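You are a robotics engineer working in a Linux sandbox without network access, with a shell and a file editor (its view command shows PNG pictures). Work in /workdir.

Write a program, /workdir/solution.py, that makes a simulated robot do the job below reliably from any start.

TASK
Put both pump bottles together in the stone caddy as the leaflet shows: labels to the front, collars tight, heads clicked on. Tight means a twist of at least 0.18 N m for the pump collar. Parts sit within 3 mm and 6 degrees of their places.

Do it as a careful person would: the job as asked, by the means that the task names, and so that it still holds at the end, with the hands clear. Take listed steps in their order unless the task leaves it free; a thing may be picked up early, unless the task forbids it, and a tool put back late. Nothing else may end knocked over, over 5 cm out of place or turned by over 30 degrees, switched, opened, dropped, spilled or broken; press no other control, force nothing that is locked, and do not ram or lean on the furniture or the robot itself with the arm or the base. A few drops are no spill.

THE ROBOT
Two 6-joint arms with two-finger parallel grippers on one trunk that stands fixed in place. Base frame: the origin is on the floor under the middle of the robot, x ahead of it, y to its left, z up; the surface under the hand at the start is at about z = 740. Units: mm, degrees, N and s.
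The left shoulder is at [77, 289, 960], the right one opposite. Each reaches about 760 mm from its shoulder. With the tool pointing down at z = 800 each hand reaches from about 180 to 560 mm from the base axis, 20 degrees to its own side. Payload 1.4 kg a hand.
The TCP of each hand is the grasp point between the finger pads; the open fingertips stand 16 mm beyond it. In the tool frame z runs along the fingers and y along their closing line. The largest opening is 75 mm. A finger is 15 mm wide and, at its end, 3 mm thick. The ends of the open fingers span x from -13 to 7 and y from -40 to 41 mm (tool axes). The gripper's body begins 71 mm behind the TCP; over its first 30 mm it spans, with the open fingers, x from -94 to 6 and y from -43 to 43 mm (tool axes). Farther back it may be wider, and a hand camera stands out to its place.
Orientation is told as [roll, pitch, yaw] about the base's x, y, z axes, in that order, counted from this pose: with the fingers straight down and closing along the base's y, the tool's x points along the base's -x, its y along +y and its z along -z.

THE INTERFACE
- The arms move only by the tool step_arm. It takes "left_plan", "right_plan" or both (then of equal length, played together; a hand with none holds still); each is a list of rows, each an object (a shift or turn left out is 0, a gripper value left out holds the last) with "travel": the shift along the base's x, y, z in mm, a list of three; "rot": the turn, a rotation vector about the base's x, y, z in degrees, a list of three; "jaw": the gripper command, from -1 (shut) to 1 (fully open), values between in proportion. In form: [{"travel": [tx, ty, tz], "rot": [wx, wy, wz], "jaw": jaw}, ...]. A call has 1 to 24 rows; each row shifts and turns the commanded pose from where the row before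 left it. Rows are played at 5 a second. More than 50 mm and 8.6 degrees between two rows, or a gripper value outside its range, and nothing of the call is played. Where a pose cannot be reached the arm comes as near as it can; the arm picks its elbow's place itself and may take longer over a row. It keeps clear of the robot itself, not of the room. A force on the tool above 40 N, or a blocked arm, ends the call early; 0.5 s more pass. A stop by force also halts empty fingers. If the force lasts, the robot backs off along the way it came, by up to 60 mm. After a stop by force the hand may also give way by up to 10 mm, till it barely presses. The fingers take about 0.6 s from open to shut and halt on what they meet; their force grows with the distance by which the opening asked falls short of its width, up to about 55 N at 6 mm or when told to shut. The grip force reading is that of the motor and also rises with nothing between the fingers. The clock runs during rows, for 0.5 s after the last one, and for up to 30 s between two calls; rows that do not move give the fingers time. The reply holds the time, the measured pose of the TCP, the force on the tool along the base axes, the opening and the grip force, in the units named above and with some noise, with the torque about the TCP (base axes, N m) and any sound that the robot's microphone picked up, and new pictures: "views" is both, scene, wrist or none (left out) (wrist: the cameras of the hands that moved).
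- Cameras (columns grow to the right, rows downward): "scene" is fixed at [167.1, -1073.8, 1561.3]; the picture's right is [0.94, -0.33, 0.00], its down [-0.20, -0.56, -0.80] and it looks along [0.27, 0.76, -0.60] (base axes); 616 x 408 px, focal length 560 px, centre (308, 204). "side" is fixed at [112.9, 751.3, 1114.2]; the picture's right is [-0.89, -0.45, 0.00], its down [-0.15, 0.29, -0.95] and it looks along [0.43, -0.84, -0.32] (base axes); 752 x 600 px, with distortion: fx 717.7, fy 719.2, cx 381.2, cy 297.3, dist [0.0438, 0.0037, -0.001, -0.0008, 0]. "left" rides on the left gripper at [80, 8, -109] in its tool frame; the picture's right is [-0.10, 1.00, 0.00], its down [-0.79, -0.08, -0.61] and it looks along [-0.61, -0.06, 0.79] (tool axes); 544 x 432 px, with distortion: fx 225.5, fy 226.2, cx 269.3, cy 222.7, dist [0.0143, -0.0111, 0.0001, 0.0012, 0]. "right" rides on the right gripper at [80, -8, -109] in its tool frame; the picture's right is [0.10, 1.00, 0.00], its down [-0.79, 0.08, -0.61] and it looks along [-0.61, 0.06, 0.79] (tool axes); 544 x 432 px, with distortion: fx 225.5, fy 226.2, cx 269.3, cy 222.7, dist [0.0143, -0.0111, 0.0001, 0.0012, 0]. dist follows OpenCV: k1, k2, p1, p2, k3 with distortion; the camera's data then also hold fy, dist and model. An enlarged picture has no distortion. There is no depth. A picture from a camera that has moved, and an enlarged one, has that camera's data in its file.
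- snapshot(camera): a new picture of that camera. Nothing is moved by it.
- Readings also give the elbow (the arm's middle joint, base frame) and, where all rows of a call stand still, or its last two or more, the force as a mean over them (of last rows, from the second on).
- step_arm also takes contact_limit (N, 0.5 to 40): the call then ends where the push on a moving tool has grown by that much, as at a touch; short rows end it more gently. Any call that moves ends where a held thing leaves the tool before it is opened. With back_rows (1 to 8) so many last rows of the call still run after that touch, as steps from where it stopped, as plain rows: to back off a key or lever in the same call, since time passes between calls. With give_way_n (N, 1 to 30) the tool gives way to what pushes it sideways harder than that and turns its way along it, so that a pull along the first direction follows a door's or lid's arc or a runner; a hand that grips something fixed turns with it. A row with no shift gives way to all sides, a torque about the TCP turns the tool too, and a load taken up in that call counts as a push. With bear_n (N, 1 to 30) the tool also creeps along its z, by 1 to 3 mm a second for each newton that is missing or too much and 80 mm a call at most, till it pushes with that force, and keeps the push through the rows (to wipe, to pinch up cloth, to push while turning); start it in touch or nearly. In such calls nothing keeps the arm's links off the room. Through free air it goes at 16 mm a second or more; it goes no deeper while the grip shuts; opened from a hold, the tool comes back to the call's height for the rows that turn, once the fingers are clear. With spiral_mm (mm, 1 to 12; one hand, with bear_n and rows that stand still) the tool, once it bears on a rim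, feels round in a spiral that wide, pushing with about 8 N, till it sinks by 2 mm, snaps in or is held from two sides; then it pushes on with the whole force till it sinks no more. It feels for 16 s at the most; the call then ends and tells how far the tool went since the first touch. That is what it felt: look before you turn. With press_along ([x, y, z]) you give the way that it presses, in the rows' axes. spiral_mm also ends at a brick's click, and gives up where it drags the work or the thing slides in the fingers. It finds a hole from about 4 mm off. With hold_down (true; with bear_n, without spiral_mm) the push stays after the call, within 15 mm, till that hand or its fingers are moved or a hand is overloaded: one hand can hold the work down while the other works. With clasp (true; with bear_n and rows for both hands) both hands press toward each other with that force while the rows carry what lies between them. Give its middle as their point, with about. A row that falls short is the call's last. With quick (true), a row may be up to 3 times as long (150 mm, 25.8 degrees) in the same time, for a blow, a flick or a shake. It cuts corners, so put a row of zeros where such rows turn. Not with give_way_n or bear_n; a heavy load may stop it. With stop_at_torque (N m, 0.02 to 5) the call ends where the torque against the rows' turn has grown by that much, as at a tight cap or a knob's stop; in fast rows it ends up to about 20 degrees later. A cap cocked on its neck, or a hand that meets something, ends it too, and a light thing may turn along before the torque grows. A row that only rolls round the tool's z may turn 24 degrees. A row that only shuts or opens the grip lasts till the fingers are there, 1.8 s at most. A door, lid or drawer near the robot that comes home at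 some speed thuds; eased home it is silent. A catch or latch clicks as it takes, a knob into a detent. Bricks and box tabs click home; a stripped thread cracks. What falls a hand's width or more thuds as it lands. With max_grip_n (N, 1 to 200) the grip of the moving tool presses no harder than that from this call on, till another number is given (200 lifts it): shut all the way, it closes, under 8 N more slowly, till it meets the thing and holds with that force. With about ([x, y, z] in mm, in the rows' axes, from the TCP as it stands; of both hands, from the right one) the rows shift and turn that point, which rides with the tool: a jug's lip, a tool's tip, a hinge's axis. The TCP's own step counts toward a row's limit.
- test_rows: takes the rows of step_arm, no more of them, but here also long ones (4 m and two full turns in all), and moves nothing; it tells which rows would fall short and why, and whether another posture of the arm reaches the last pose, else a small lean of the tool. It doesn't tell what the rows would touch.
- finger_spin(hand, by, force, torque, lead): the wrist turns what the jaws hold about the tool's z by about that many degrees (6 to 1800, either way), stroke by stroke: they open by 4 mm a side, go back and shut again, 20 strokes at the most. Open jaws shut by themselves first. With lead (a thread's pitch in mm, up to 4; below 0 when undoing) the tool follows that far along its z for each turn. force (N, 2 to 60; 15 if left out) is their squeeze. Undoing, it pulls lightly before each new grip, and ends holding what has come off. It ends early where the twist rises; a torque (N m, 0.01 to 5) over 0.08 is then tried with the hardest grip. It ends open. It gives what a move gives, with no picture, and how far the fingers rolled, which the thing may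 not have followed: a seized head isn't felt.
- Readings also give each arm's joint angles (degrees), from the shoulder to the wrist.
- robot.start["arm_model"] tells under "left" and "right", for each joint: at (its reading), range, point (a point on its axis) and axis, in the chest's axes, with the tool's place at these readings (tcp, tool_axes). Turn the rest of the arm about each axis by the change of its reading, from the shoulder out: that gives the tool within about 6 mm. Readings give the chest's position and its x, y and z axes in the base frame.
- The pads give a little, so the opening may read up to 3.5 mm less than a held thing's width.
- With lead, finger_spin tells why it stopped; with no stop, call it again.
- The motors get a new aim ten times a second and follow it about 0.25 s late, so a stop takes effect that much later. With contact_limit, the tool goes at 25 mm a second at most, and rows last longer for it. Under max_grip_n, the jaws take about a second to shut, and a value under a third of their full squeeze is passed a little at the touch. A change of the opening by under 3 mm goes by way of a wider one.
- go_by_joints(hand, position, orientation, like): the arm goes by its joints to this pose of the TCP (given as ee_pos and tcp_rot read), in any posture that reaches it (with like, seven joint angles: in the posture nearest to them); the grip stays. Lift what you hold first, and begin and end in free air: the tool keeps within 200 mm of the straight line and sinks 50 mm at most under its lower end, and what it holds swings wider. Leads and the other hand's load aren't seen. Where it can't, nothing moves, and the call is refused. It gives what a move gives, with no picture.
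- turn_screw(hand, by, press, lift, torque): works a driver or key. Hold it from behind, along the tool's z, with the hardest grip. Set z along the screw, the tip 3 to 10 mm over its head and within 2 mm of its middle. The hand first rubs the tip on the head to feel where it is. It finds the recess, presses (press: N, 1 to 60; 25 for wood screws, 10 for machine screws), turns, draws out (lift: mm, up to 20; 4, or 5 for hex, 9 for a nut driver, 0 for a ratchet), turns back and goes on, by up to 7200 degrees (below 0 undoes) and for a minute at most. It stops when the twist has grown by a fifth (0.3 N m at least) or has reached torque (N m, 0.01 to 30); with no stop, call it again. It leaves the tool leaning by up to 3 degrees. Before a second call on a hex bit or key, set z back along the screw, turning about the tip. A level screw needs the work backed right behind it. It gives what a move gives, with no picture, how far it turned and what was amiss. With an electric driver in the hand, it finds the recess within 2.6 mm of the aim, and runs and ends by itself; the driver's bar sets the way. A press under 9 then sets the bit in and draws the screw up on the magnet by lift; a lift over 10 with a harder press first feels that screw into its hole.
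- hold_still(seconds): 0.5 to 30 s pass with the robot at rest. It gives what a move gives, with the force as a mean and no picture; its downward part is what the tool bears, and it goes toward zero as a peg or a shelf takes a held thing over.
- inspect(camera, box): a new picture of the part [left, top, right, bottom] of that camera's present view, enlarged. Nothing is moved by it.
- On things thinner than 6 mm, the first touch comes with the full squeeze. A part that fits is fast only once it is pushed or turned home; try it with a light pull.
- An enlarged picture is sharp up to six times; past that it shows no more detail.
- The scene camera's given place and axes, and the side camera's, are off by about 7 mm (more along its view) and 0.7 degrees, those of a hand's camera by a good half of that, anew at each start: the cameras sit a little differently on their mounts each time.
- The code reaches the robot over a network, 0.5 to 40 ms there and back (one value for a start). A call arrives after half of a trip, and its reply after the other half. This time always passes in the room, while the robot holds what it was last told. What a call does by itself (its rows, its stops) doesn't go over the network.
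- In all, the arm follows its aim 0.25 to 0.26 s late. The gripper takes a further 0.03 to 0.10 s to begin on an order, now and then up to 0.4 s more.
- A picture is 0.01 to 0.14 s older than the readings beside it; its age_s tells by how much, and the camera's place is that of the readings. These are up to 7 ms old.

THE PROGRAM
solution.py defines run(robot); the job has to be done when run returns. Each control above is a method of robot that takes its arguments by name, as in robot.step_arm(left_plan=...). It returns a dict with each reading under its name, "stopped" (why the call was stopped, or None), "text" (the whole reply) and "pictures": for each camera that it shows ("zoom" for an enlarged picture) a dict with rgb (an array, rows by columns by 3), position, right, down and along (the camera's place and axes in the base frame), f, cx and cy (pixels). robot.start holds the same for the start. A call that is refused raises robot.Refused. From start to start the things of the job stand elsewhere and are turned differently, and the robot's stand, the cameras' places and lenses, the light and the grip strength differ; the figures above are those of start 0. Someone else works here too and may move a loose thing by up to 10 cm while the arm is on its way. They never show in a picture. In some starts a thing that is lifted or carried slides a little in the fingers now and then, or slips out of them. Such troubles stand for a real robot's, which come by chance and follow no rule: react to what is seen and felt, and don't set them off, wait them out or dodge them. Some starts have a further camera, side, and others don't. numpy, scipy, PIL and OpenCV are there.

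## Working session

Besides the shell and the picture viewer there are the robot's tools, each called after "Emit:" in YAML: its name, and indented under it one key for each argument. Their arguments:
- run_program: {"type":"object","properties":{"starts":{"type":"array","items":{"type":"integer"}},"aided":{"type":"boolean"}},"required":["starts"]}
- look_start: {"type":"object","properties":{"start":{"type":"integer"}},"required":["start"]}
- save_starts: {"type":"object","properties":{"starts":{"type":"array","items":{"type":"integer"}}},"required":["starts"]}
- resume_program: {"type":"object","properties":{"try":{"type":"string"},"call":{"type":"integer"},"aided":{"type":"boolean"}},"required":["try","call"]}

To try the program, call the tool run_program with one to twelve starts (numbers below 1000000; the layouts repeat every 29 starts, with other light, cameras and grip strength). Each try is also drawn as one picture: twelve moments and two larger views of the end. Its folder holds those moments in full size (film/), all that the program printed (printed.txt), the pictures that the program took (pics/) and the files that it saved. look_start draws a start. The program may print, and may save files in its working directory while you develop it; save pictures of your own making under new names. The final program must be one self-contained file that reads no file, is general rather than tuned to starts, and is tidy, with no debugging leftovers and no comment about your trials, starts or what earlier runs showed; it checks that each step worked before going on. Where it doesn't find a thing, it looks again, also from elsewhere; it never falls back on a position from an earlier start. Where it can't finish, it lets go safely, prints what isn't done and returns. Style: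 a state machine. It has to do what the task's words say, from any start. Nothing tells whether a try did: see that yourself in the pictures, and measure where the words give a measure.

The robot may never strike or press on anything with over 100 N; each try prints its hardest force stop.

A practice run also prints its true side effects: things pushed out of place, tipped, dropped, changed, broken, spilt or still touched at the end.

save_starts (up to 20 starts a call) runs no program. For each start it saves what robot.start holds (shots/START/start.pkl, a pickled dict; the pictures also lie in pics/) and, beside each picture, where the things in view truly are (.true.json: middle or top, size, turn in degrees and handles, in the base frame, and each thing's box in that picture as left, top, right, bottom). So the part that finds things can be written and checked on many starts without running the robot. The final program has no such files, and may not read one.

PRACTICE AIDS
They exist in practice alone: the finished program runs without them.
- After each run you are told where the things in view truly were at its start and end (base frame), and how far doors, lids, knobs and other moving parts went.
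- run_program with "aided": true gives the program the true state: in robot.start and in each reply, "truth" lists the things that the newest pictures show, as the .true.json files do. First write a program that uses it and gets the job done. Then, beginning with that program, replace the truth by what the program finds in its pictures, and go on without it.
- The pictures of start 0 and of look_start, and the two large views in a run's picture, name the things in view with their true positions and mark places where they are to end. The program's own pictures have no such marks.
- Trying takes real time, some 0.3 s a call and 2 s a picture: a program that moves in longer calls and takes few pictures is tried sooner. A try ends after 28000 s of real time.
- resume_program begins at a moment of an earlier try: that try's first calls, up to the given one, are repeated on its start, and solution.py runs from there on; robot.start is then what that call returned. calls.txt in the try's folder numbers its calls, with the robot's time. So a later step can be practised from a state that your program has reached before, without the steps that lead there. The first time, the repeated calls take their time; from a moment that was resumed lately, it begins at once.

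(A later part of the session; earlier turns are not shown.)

View /workdir/runs/064_start580027/film.png

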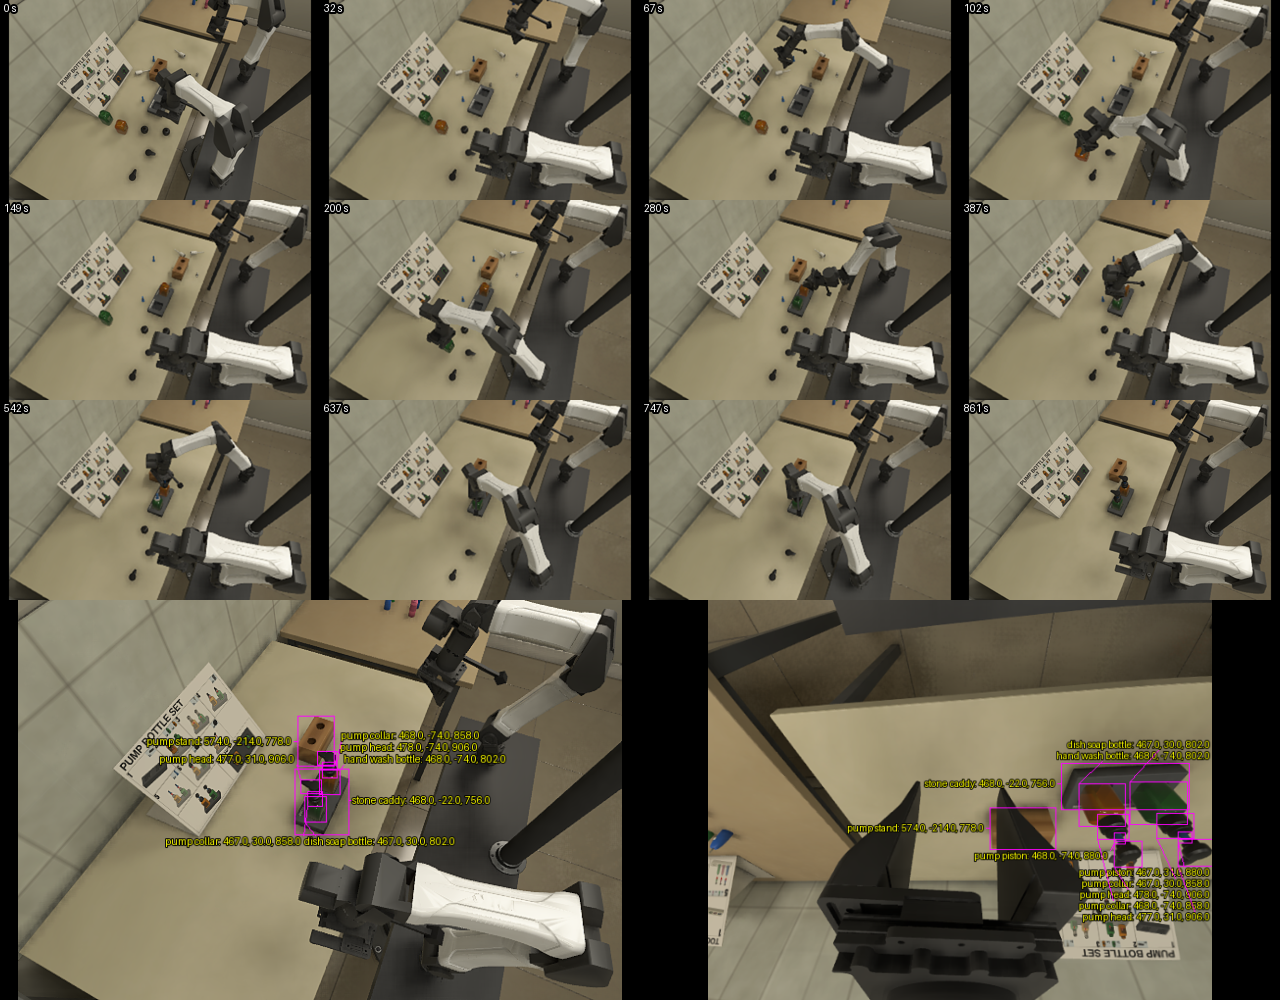

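View /workdir/runs/064_start580013/film.png

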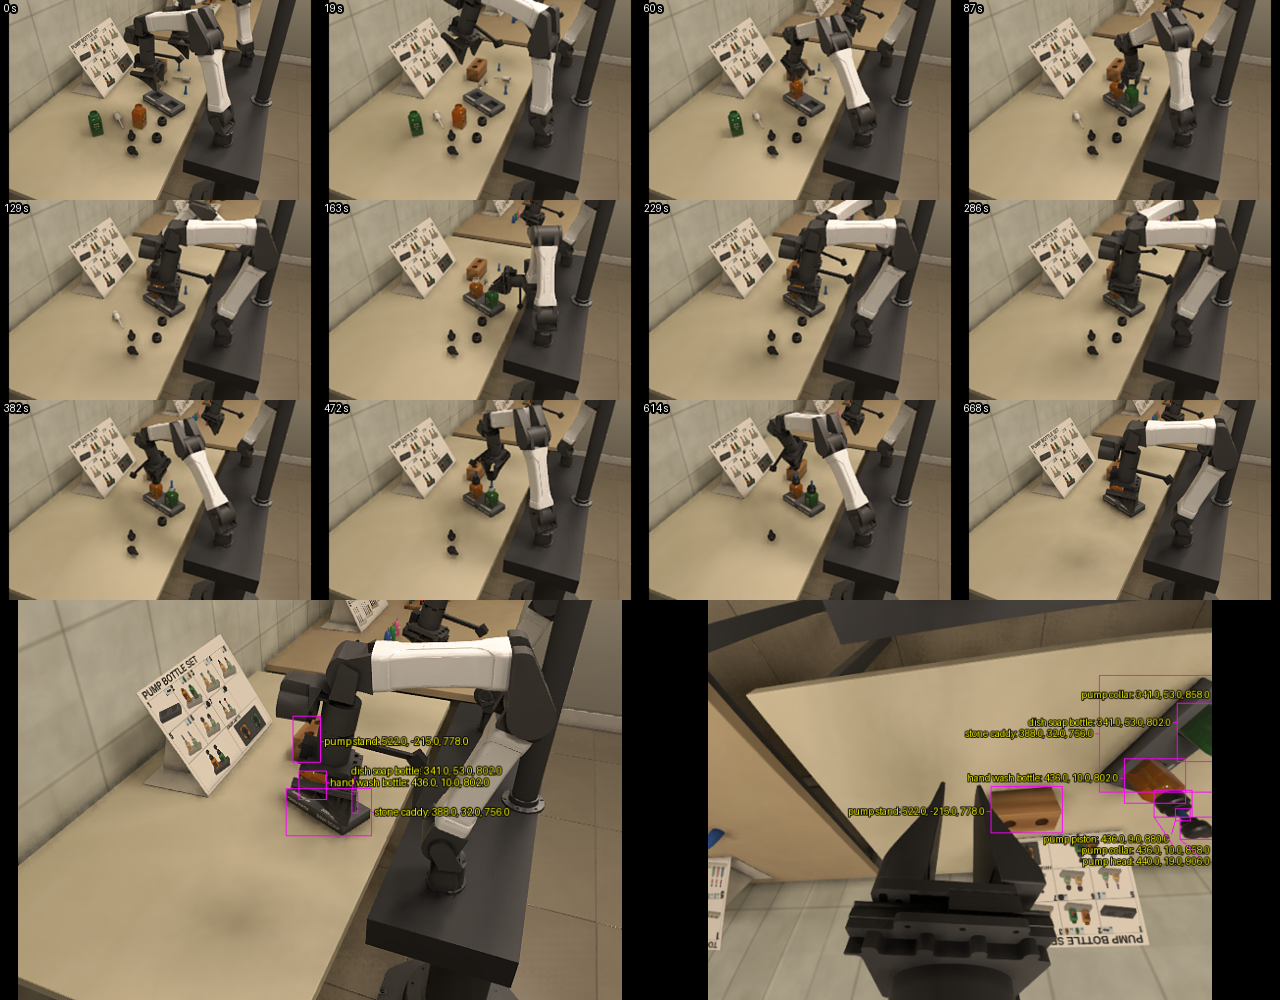

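Emit:
run_program:
  starts: [580003,580005,580006,580008,580011,580012,580014,580015,580016,580017,580019,580028]

```text
start 580003: the program ran to its end; ended at 725 s after 634 calls; force stops 0; side effects: none; picture: runs/065_start580003/film.png
truly, at the start (base frame, mm): stone caddy middle [436.0, -164.0, 756.0], turned -100.0 degrees; hand wash bottle middle [540.0, 73.0, 794.0], turned -48.0 degrees; pump barrel middle [704.0, -369.0, 752.0], turned 164.0 degrees; pump spring middle [398.0, -343.0, 753.0], turned 76.0 degrees; pump piston middle [556.0, -578.0, 764.0], turned 12.0 degrees; dish soap bottle middle [583.0, 197.0, 794.0], turned -106.0 degrees; pump barrel middle [353.0, -462.0, 751.0], turned 18.0 degrees; pump spring middle [291.0, -450.0, 753.0], turned -45.0 degrees; pump piston middle [347.0, -345.0, 764.0], turned -124.0 degrees; pump collar middle [398.0, -10.0, 755.0], turned -117.0 degrees; pump head middle [327.0, 97.0, 752.0], turned -51.0 degrees; pump collar middle [422.0, 69.0, 755.0], turned -59.0 degrees; pump head middle [350.0, 211.0, 752.0], turned -81.0 degrees; pump stand middle [572.0, -365.0, 778.0], turned -90.0 degrees
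truly, at the end (base frame, mm): stone caddy middle [436.0, -164.0, 756.0], turned -100.0 degrees; hand wash bottle middle [445.0, -113.0, 802.0], turned -101.0 degrees; pump barrel middle [445.0, -113.0, 815.0], turned 20.0 degrees; pump spring middle [446.0, -113.0, 843.0], turned -62.0 degrees; pump piston middle [427.0, -215.0, 880.0], turned -5.0 degrees; dish soap bottle middle [427.0, -215.0, 802.0], turned -101.0 degrees; pump barrel middle [427.0, -215.0, 815.0], turned 37.0 degrees; pump spring middle [426.0, -216.0, 843.0], turned 5.0 degrees; pump piston middle [446.0, -113.0, 880.0], turned -107.0 degrees; pump collar middle [445.0, -113.0, 858.0], turned -112.0 degrees; pump head middle [435.0, -111.0, 906.0], turned -101.0 degrees; pump collar middle [427.0, -215.0, 858.0], turned -132.0 degrees; pump head middle [417.0, -214.0, 906.0], turned -99.0 degrees; pump stand middle [572.0, -365.0, 778.0], turned -90.0 degrees
Setback in approach: the spring is not where it was.
Both pump bottles are put together.

start 580005: the program ran to its end; ended at 743 s after 607 calls; force stops 0; side effects: none; picture: runs/065_start580005/film.png
truly, at the start (base frame, mm): stone caddy middle [550.0, -92.0, 756.0], turned -70.0 degrees; hand wash bottle middle [492.0, 79.0, 794.0], turned 7.0 degrees; pump barrel middle [608.0, -444.0, 752.0], turned 49.0 degrees; pump spring middle [481.0, -345.0, 753.0], turned 129.0 degrees; pump piston middle [408.0, -219.0, 764.0], turned -96.0 degrees; dish soap bottle middle [668.0, 198.0, 794.0], turned 111.0 degrees; pump barrel middle [407.0, -159.0, 752.0], turned 117.0 degrees; pump spring middle [662.0, -137.0, 753.0], turned 104.0 degrees; pump piston middle [365.0, -402.0, 764.0], turned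 44.0 degrees; pump collar middle [381.0, -43.0, 755.0], turned 155.0 degrees; pump head middle [494.0, 185.0, 752.0], turned -60.0 degrees; pump collar middle [412.0, 124.0, 755.0], turned 112.0 degrees; pump head middle [447.0, 315.0, 752.0], turned -112.0 degrees; pump stand middle [622.0, -315.0, 778.0], turned -90.0 degrees
truly, at the end (base frame, mm): stone caddy middle [550.0, -92.0, 756.0], turned -70.0 degrees; hand wash bottle middle [533.0, -43.0, 802.0], turned -71.0 degrees; pump barrel middle [568.0, -141.0, 815.0], turned 33.0 degrees; pump spring middle [567.0, -141.0, 843.0], turned -160.0 degrees; pump piston middle [533.0, -44.0, 880.0], turned -40.0 degrees; dish soap bottle middle [568.0, -141.0, 802.0], turned -70.0 degrees; pump barrel middle [532.0, -44.0, 815.0], turned 88.0 degrees; pump spring middle [533.0, -43.0, 843.0], turned 159.0 degrees; pump piston middle [568.0, -141.0, 880.0], turned 94.0 degrees; pump collar middle [568.0, -141.0, 858.0], turned 167.0 degrees; pump head middle [558.0, -145.0, 905.0], turned -70.0 degrees; pump collar middle [533.0, -43.0, 858.0], turned 119.0 degrees; pump head middle [523.0, -47.0, 906.0], turned -70.0 degrees; pump stand middle [622.0, -315.0, 778.0], turned -90.0 degrees
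Both pump bottles are put together.

start 580006: the program ran to its end; ended at 768 s after 631 calls; force stops 0; side effects: none; picture: runs/065_start580006/film.png
truly, at the start (base frame, mm): stone caddy middle [490.0, -134.0, 756.0], turned -170.0 degrees; hand wash bottle middle [502.0, 54.0, 794.0], turned 103.0 degrees; pump barrel middle [791.0, -299.0, 752.0], turned 52.0 degrees; pump spring middle [519.0, -447.0, 753.0], turned -13.0 degrees; pump piston middle [414.0, -443.0, 764.0], turned -76.0 degrees; dish soap bottle middle [733.0, 151.0, 794.0], turned -107.0 degrees; pump barrel middle [417.0, -517.0, 751.0], turned 29.0 degrees; pump spring middle [404.0, 8.0, 753.0], turned 42.0 degrees; pump piston middle [655.0, -102.0, 764.0], turned 11.0 degrees; pump collar middle [431.0, 62.0, 755.0], turned 14.0 degrees; pump head middle [590.0, 248.0, 752.0], turned -66.0 degrees; pump collar middle [522.0, 160.0, 755.0], turned -95.0 degrees; pump head middle [385.0, 243.0, 752.0], turned -106.0 degrees; pump stand middle [622.0, -315.0, 778.0], turned -90.0 degrees
truly, at the end (base frame, mm): stone caddy middle [490.0, -134.0, 756.0], turned -170.0 degrees; hand wash bottle middle [541.0, -125.0, 802.0], turned -170.0 degrees; pump barrel middle [541.0, -125.0, 815.0], turned 55.0 degrees; pump spring middle [540.0, -124.0, 843.0], turned 58.0 degrees; pump piston middle [541.0, -125.0, 880.0], turned -33.0 degrees; dish soap bottle middle [438.0, -143.0, 802.0], turned -171.0 degrees; pump barrel middle [438.0, -143.0, 815.0], turned 71.0 degrees; pump spring middle [438.0, -143.0, 843.0], turned 31.0 degrees; pump piston middle [438.0, -143.0, 880.0], turned -81.0 degrees; pump collar middle [541.0, -125.0, 858.0], turned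 11.0 degrees; pump head middle [539.0, -115.0, 906.0], turned -169.0 degrees; pump collar middle [438.0, -143.0, 858.0], turned 156.0 degrees; pump head middle [437.0, -132.0, 905.0], turned -171.0 degrees
Both pump bottles are put together.

start 580008: the program ran to its end; ended at 696 s after 572 calls; force stops 0; side effects: none; picture: runs/065_start580008/film.png
truly, at the start (base frame, mm): stone caddy middle [466.0, -25.0, 756.0], turned 172.0 degrees; hand wash bottle middle [521.0, 123.0, 794.0], turned -59.0 degrees; pump barrel middle [443.0, -374.0, 751.0], turned 57.0 degrees; pump spring middle [451.0, -182.0, 753.0], turned 83.0 degrees; pump piston middle [575.0, -158.0, 764.0], turned 86.0 degrees; dish soap bottle middle [572.0, 242.0, 794.0], turned -110.0 degrees; pump barrel middle [335.0, -335.0, 751.0], turned 152.0 degrees; pump spring middle [507.0, -165.0, 753.0], turned -143.0 degrees; pump piston middle [317.0, -227.0, 764.0], turned -19.0 degrees; pump collar middle [333.0, 92.0, 755.0], turned -64.0 degrees; pump head middle [430.0, 216.0, 752.0], turned 120.0 degrees; pump collar middle [343.0, 170.0, 755.0], turned -59.0 degrees; pump head middle [344.0, 331.0, 752.0], turned -123.0 degrees; pump stand middle [572.0, -265.0, 778.0], turned -90.0 degrees
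truly, at the end (base frame, mm): stone caddy middle [466.0, -25.0, 756.0], turned 172.0 degrees; hand wash bottle middle [518.0, -32.0, 802.0], turned 172.0 degrees; pump barrel middle [414.0, -19.0, 815.0], turned -180.0 degrees; pump spring middle [414.0, -19.0, 843.0], turned 123.0 degrees; pump piston middle [415.0, -19.0, 880.0], turned 177.0 degrees; dish soap bottle middle [415.0, -18.0, 802.0], turned 170.0 degrees; pump barrel middle [518.0, -32.0, 815.0], turned 178.0 degrees; pump spring middle [519.0, -31.0, 843.0], turned -75.0 degrees; pump piston middle [518.0, -32.0, 880.0], turned -11.0 degrees; pump collar middle [518.0, -32.0, 858.0], turned -91.0 degrees; pump head middle [519.0, -22.0, 906.0], turned 173.0 degrees; pump collar middle [415.0, -18.0, 858.0], turned -128.0 degrees; pump head middle [416.0, -8.0, 906.0], turned 172.0 degrees; pump stand middle [572.0, -265.0, 778.0], turned -90.0 degrees
Both pump bottles are put together.

start 580011: the program ran to its end; ended at 708 s after 569 calls; force stops 0; side effects: none; picture: runs/065_start580011/film.png
truly, at the start (base frame, mm): stone caddy middle [435.0, -167.0, 756.0], turned -74.0 degrees; hand wash bottle middle [414.0, 52.0, 794.0], turned -88.0 degrees; pump barrel middle [447.0, -15.0, 752.0], turned -76.0 degrees; pump spring middle [274.0, -335.0, 753.0], turned -95.0 degrees; pump piston middle [283.0, -285.0, 764.0], turned 162.0 degrees; dish soap bottle middle [472.0, 161.0, 794.0], turned -94.0 degrees; pump barrel middle [361.0, -412.0, 752.0], turned 124.0 degrees; pump spring middle [338.0, -482.0, 753.0], turned 106.0 degrees; pump piston middle [287.0, -444.0, 764.0], turned -166.0 degrees; pump collar middle [283.0, -95.0, 755.0], turned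 -77.0 degrees; pump head middle [459.0, 222.0, 752.0], turned -96.0 degrees; pump collar middle [339.0, 30.0, 755.0], turned 93.0 degrees; pump head middle [328.0, 150.0, 752.0], turned 172.0 degrees; pump stand middle [522.0, -365.0, 778.0], turned -90.0 degrees
truly, at the end (base frame, mm): stone caddy middle [435.0, -167.0, 756.0], turned -74.0 degrees; hand wash bottle middle [421.0, -117.0, 802.0], turned -74.0 degrees; pump barrel middle [450.0, -217.0, 815.0], turned 23.0 degrees; pump spring middle [422.0, -117.0, 843.0], turned 19.0 degrees; pump piston middle [450.0, -217.0, 880.0], turned -168.0 degrees; dish soap bottle middle [450.0, -217.0, 802.0], turned -75.0 degrees; pump barrel middle [421.0, -117.0, 815.0], turned 177.0 degrees; pump spring middle [450.0, -218.0, 843.0], turned -81.0 degrees; pump piston middle [421.0, -117.0, 880.0], turned -113.0 degrees; pump collar middle [450.0, -217.0, 858.0], turned -73.0 degrees; pump head middle [440.0, -220.0, 906.0], turned -73.0 degrees; pump collar middle [421.0, -117.0, 858.0], turned 105.0 degrees; pump head middle [411.0, -120.0, 906.0], turned -73.0 degrees; pump stand middle [522.0, -365.0, 778.0], turned -90.0 degrees
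Both pump bottles are put together.

start 580012: the program ran to its end; ended at 671 s after 552 calls; force stops 0; side effects: none; picture: runs/065_start580012/film.png
truly, at the start (base frame, mm): stone caddy middle [488.0, -163.0, 756.0], turned -89.0 degrees; hand wash bottle middle [627.0, -37.0, 794.0], turned -96.0 degrees; pump barrel middle [377.0, -396.0, 752.0], turned -176.0 degrees; pump spring middle [325.0, -591.0, 753.0], turned 92.0 degrees; pump piston middle [363.0, -237.0, 764.0], turned -159.0 degrees; dish soap bottle middle [649.0, 114.0, 794.0], turned -93.0 degrees; pump barrel middle [643.0, -251.0, 752.0], turned -85.0 degrees; pump spring middle [483.0, -303.0, 753.0], turned 56.0 degrees; pump piston middle [649.0, -308.0, 764.0], turned 20.0 degrees; pump collar middle [336.0, -65.0, 755.0], turned 40.0 degrees; pump head middle [451.0, 28.0, 752.0], turned -124.0 degrees; pump collar middle [336.0, 46.0, 755.0], turned -55.0 degrees; pump head middle [427.0, 198.0, 752.0], turned -117.0 degrees; pump stand middle [572.0, -415.0, 778.0], turned -90.0 degrees
truly, at the end (base frame, mm): stone caddy middle [488.0, -163.0, 756.0], turned -89.0 degrees; hand wash bottle middle [487.0, -111.0, 802.0], turned -89.0 degrees; pump barrel middle [489.0, -215.0, 815.0], turned 45.0 degrees; pump piston middle [490.0, -215.0, 880.0], turned 132.0 degrees; dish soap bottle middle [489.0, -215.0, 802.0], turned -90.0 degrees; pump barrel middle [487.0, -112.0, 815.0], turned 55.0 degrees; pump spring middle [489.0, -216.0, 843.0], turned 68.0 degrees; pump piston middle [487.0, -112.0, 880.0], turned -12.0 degrees; pump collar middle [489.0, -215.0, 858.0], turned 23.0 degrees; pump head middle [479.0, -216.0, 906.0], turned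 -88.0 degrees; pump collar middle [487.0, -111.0, 858.0], turned -35.0 degrees; pump head middle [477.0, -112.0, 905.0], turned -87.0 degrees; pump stand middle [572.0, -415.0, 778.0], turned -90.0 degrees
Setback in approach: the head is not where it was.
Both pump bottles are put together.

start 580014: the program ran to its end; ended at 785 s after 641 calls; force stops 0; side effects: none; picture: runs/065_start580014/film.png
truly, at the start (base frame, mm): stone caddy middle [534.0, -132.0, 756.0], turned 121.0 degrees; hand wash bottle middle [451.0, 47.0, 794.0], turned -61.0 degrees; pump barrel middle [473.0, -348.0, 751.0], turned -165.0 degrees; pump spring middle [478.0, -495.0, 753.0], turned 44.0 degrees; pump piston middle [314.0, -168.0, 764.0], turned 25.0 degrees; dish soap bottle middle [616.0, 58.0, 794.0], turned -145.0 degrees; pump barrel middle [384.0, -461.0, 751.0], turned -91.0 degrees; pump spring middle [390.0, -358.0, 753.0], turned 35.0 degrees; pump piston middle [430.0, -558.0, 764.0], turned 106.0 degrees; pump collar middle [361.0, -79.0, 755.0], turned -119.0 degrees; pump head middle [467.0, 167.0, 752.0], turned -33.0 degrees; pump collar middle [350.0, 137.0, 755.0], turned -86.0 degrees; pump head middle [361.0, 242.0, 752.0], turned -69.0 degrees
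truly, at the end (base frame, mm): stone caddy middle [534.0, -132.0, 756.0], turned 121.0 degrees; hand wash bottle middle [560.0, -177.0, 802.0], turned 120.0 degrees; pump barrel middle [561.0, -177.0, 815.0], turned 120.0 degrees; pump spring middle [561.0, -177.0, 843.0], turned 60.0 degrees; pump piston middle [507.0, -87.0, 880.0], turned 13.0 degrees; dish soap bottle middle [507.0, -87.0, 802.0], turned 119.0 degrees; pump barrel middle [507.0, -87.0, 815.0], turned 39.0 degrees; pump spring middle [507.0, -86.0, 843.0], turned 136.0 degrees; pump piston middle [561.0, -177.0, 880.0], turned 77.0 degrees; pump collar middle [507.0, -87.0, 858.0], turned -113.0 degrees; pump head middle [516.0, -82.0, 906.0], turned 120.0 degrees; pump collar middle [560.0, -177.0, 858.0], turned -98.0 degrees; pump head middle [570.0, -172.0, 906.0], turned 121.0 degrees; pump stand middle [572.0, -365.0, 778.0], turned -90.0 degrees
Both pump bottles are put together.

start 580015: the program ran to its end; ended at 773 s after 654 calls; force stops 0; side effects: none; picture: runs/065_start580015/film.png
truly, at the start (base frame, mm): stone caddy middle [574.0, -157.0, 756.0], turned -80.0 degrees; hand wash bottle middle [789.0, -66.0, 794.0], turned -81.0 degrees; pump barrel middle [770.0, -445.0, 752.0], turned 43.0 degrees; pump spring middle [411.0, -112.0, 753.0], turned -101.0 degrees; pump piston middle [764.0, -292.0, 764.0], turned 1.0 degrees; dish soap bottle middle [590.0, 62.0, 794.0], turned -86.0 degrees; pump barrel middle [481.0, -380.0, 752.0], turned 129.0 degrees; pump spring middle [461.0, -301.0, 753.0], turned -154.0 degrees; pump piston middle [450.0, -534.0, 764.0], turned -153.0 degrees; pump collar middle [455.0, -35.0, 755.0], turned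 -15.0 degrees; pump head middle [498.0, 114.0, 752.0], turned -106.0 degrees; pump collar middle [498.0, 38.0, 755.0], turned -66.0 degrees; pump head middle [506.0, 203.0, 752.0], turned -105.0 degrees; pump stand middle [672.0, -415.0, 778.0], turned -90.0 degrees
truly, at the end (base frame, mm): stone caddy middle [574.0, -157.0, 756.0], turned -80.0 degrees; hand wash bottle middle [565.0, -106.0, 802.0], turned -80.0 degrees; pump barrel middle [583.0, -208.0, 815.0], turned 39.0 degrees; pump spring middle [584.0, -207.0, 843.0], turned -155.0 degrees; pump piston middle [565.0, -106.0, 880.0], turned -33.0 degrees; dish soap bottle middle [583.0, -209.0, 802.0], turned -80.0 degrees; pump barrel middle [564.0, -106.0, 815.0], turned 66.0 degrees; pump spring middle [565.0, -106.0, 843.0], turned 149.0 degrees; pump piston middle [583.0, -208.0, 880.0], turned 160.0 degrees; pump collar middle [565.0, -106.0, 858.0], turned -46.0 degrees; pump head middle [573.0, -210.0, 905.0], turned -79.0 degrees; pump collar middle [583.0, -209.0, 858.0], turned -141.0 degrees; pump head middle [554.0, -108.0, 906.0], turned -80.0 degrees
Setback in approach: the head is not where it was.
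Both pump bottles are put together.

start 580016: the program ran to its end; ended at 742 s after 618 calls; force stops 0; side effects: none; picture: runs/065_start580016/film.png
truly, at the start (base frame, mm): stone caddy middle [475.0, -58.0, 756.0], turned 171.0 degrees; hand wash bottle middle [533.0, 92.0, 794.0], turned -119.0 degrees; pump barrel middle [664.0, -385.0, 752.0], turned 168.0 degrees; pump spring middle [585.0, -190.0, 753.0], turned 56.0 degrees; pump piston middle [326.0, -370.0, 764.0], turned -49.0 degrees; dish soap bottle middle [511.0, 190.0, 794.0], turned -94.0 degrees; pump barrel middle [533.0, -470.0, 752.0], turned 104.0 degrees; pump spring middle [308.0, -170.0, 753.0], turned 170.0 degrees; pump piston middle [457.0, -416.0, 764.0], turned -117.0 degrees; pump collar middle [413.0, 59.0, 755.0], turned 20.0 degrees; pump head middle [527.0, 261.0, 752.0], turned -94.0 degrees; pump collar middle [324.0, 159.0, 755.0], turned -106.0 degrees; pump head middle [488.0, 350.0, 752.0], turned -60.0 degrees; pump stand middle [572.0, -315.0, 778.0], turned -90.0 degrees
truly, at the end (base frame, mm): stone caddy middle [475.0, -58.0, 756.0], turned 171.0 degrees; hand wash bottle middle [526.0, -66.0, 802.0], turned 171.0 degrees; pump barrel middle [527.0, -66.0, 815.0], turned 172.0 degrees; pump spring middle [527.0, -67.0, 843.0], turned 60.0 degrees; pump piston middle [527.0, -67.0, 880.0], turned 7.0 degrees; dish soap bottle middle [423.0, -50.0, 802.0], turned 169.0 degrees; pump barrel middle [423.0, -50.0, 815.0], turned 169.0 degrees; pump spring middle [423.0, -51.0, 843.0], turned -179.0 degrees; pump piston middle [423.0, -51.0, 880.0], turned -180.0 degrees; pump collar middle [526.0, -66.0, 858.0], turned 18.0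 degrees; pump head middle [528.0, -56.0, 906.0], turned 171.0 degrees; pump collar middle [423.0, -50.0, 858.0], turned -76.0 degrees; pump head middle [425.0, -40.0, 906.0], turned 171.0 degrees; pump stand middle [572.0, -315.0, 778.0], turned -90.0 degrees
Setback in approach: the collar is not where it was.
Both pump bottles are put together.

start 580017: the program ran to its end; ended at 693 s after 562 calls; force stops 0; side effects: none; picture: runs/065_start580017/film.png
truly, at the start (base frame, mm): stone caddy middle [470.0, 30.0, 756.0], turned -159.0 degrees; hand wash bottle middle [522.0, 192.0, 794.0], turned 163.0 degrees; pump barrel middle [639.0, 56.0, 752.0], turned -29.0 degrees; pump spring middle [522.0, -109.0, 753.0], turned -113.0 degrees; pump piston middle [441.0, -285.0, 764.0], turned 115.0 degrees; dish soap bottle middle [579.0, 309.0, 794.0], turned -129.0 degrees; pump barrel middle [421.0, -200.0, 752.0], turned 165.0 degrees; pump spring middle [461.0, -109.0, 753.0], turned 169.0 degrees; pump piston middle [629.0, -360.0, 764.0], turned -99.0 degrees; pump collar middle [358.0, 177.0, 755.0], turned -113.0 degrees; pump head middle [459.0, 301.0, 752.0], turned -102.0 degrees; pump collar middle [388.0, 271.0, 755.0], turned -107.0 degrees; pump head middle [468.0, 384.0, 752.0], turned -65.0 degrees; pump stand middle [572.0, -215.0, 778.0], turned -90.0 degrees
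truly, at the end (base frame, mm): stone caddy middle [470.0, 30.0, 756.0], turned -159.0 degrees; hand wash bottle middle [519.0, 48.0, 802.0], turned -160.0 degrees; pump barrel middle [422.0, 11.0, 815.0], turned 75.0 degrees; pump spring middle [422.0, 11.0, 843.0], turned 142.0 degrees; pump piston middle [422.0, 11.0, 880.0], turned 100.0 degrees; dish soap bottle middle [422.0, 11.0, 802.0], turned -160.0 degrees; pump barrel middle [518.0, 48.0, 815.0], turned 65.0 degrees; pump spring middle [518.0, 49.0, 843.0], turned 146.0 degrees; pump piston middle [519.0, 48.0, 880.0], turned -96.0 degrees; pump collar middle [422.0, 11.0, 858.0], turned 134.0 degrees; pump head middle [515.0, 58.0, 906.0], turned -159.0 degrees; pump collar middle [519.0, 48.0, 858.0], turned 166.0 degrees; pump head middle [418.0, 21.0, 906.0], turned -160.0 degrees; pump stand middle [572.0, -215.0, 778.0], turned -90.0 degrees
Both pump bottles are put together.

start 580019: the program ran to its end; ended at 719 s after 603 calls; force stops 0; side effects: none; picture: runs/065_start580019/film.png
truly, at the start (base frame, mm): stone caddy middle [427.0, -218.0, 756.0], turned -101.0 degrees; hand wash bottle middle [537.0, -65.0, 794.0], turned 84.0 degrees; pump barrel middle [599.0, -220.0, 752.0], turned 110.0 degrees; pump spring middle [541.0, -508.0, 753.0], turned 127.0 degrees; pump piston middle [321.0, -433.0, 764.0], turned -21.0 degrees; dish soap bottle middle [460.0, 78.0, 794.0], turned 148.0 degrees; pump barrel middle [411.0, -490.0, 752.0], turned 161.0 degrees; pump spring middle [509.0, -436.0, 753.0], turned 50.0 degrees; pump piston middle [555.0, -582.0, 764.0], turned -175.0 degrees; pump collar middle [380.0, -41.0, 755.0], turned 60.0 degrees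; pump head middle [440.0, 169.0, 752.0], turned -102.0 degrees; pump collar middle [353.0, 112.0, 755.0], turned 142.0 degrees; pump head middle [330.0, 254.0, 752.0], turned -89.0 degrees; pump stand middle [572.0, -365.0, 778.0], turned -90.0 degrees
truly, at the end (base frame, mm): stone caddy middle [427.0, -218.0, 756.0], turned -101.0 degrees; hand wash bottle middle [437.0, -167.0, 802.0], turned -101.0 degrees; pump barrel middle [418.0, -269.0, 815.0], turned 12.0 degrees; pump spring middle [437.0, -167.0, 843.0], turned 64.0 degrees; pump piston middle [437.0, -167.0, 880.0], turned -34.0 degrees; dish soap bottle middle [418.0, -269.0, 802.0], turned -102.0 degrees; pump barrel middle [437.0, -167.0, 815.0], turned 33.0 degrees; pump spring middle [419.0, -269.0, 843.0], turned 65.0 degrees; pump piston middle [418.0, -269.0, 880.0], turned 148.0 degrees; pump collar middle [437.0, -167.0, 858.0], turned 56.0 degrees; pump head middle [426.0, -165.0, 906.0], turned -100.0 degrees; pump collar middle [418.0, -269.0, 858.0], turned 72.0 degrees; pump head middle [408.0, -267.0, 906.0], turned -101.0 degrees; pump stand middle [572.0, -365.0, 778.0], turned -90.0 degrees
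Both pump bottles are put together.

start 580028: the program ran to its end; ended at 797 s after 679 calls; force stops 0; side effects: none; picture: runs/065_start580028/film.png
truly, at the start (base frame, mm): stone caddy middle [510.0, -114.0, 756.0], turned -76.0 degrees; hand wash bottle middle [594.0, 79.0, 794.0], turned -79.0 degrees; pump barrel middle [331.0, -572.0, 752.0], turned 2.0 degrees; pump spring middle [347.0, -86.0, 753.0], turned -77.0 degrees; pump piston middle [616.0, -215.0, 764.0], turned 11.0 degrees; dish soap bottle middle [529.0, 167.0, 794.0], turned -108.0 degrees; pump barrel middle [346.0, -222.0, 752.0], turned 156.0 degrees; pump spring middle [399.0, -381.0, 753.0], turned -9.0 degrees; pump piston middle [762.0, -388.0, 764.0], turned -152.0 degrees; pump collar middle [319.0, -8.0, 755.0], turned -88.0 degrees; pump head middle [426.0, 143.0, 752.0], turned -118.0 degrees; pump collar middle [328.0, 94.0, 755.0], turned 61.0 degrees; pump head middle [401.0, 268.0, 752.0], turned -63.0 degrees; pump stand middle [572.0, -365.0, 778.0], turned -90.0 degrees
truly, at the end (base frame, mm): stone caddy middle [509.0, -114.0, 756.0], turned -76.0 degrees; hand wash bottle middle [497.0, -64.0, 802.0], turned -76.0 degrees; pump barrel middle [497.0, -64.0, 815.0], turned 51.0 degrees; pump spring middle [522.0, -167.0, 843.0], turned -180.0 degrees; pump piston middle [498.0, -64.0, 880.0], turned -28.0 degrees; dish soap bottle middle [522.0, -165.0, 802.0], turned -76.0 degrees; pump barrel middle [522.0, -166.0, 815.0], turned 66.0 degrees; pump spring middle [497.0, -65.0, 843.0], turned 66.0 degrees; pump piston middle [522.0, -165.0, 880.0], turned -142.0 degrees; pump collar middle [522.0, -165.0, 858.0], turned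 -86.0 degrees; pump head middle [512.0, -168.0, 905.0], turned -75.0 degrees; pump collar middle [497.0, -64.0, 858.0], turned 78.0 degrees; pump head middle [487.0, -67.0, 906.0], turned -75.0 degrees; pump stand middle [573.0, -366.0, 778.0], turned -90.0 degrees
Setback in insert: the green does not go in.
Both pump bottles are put together.
```

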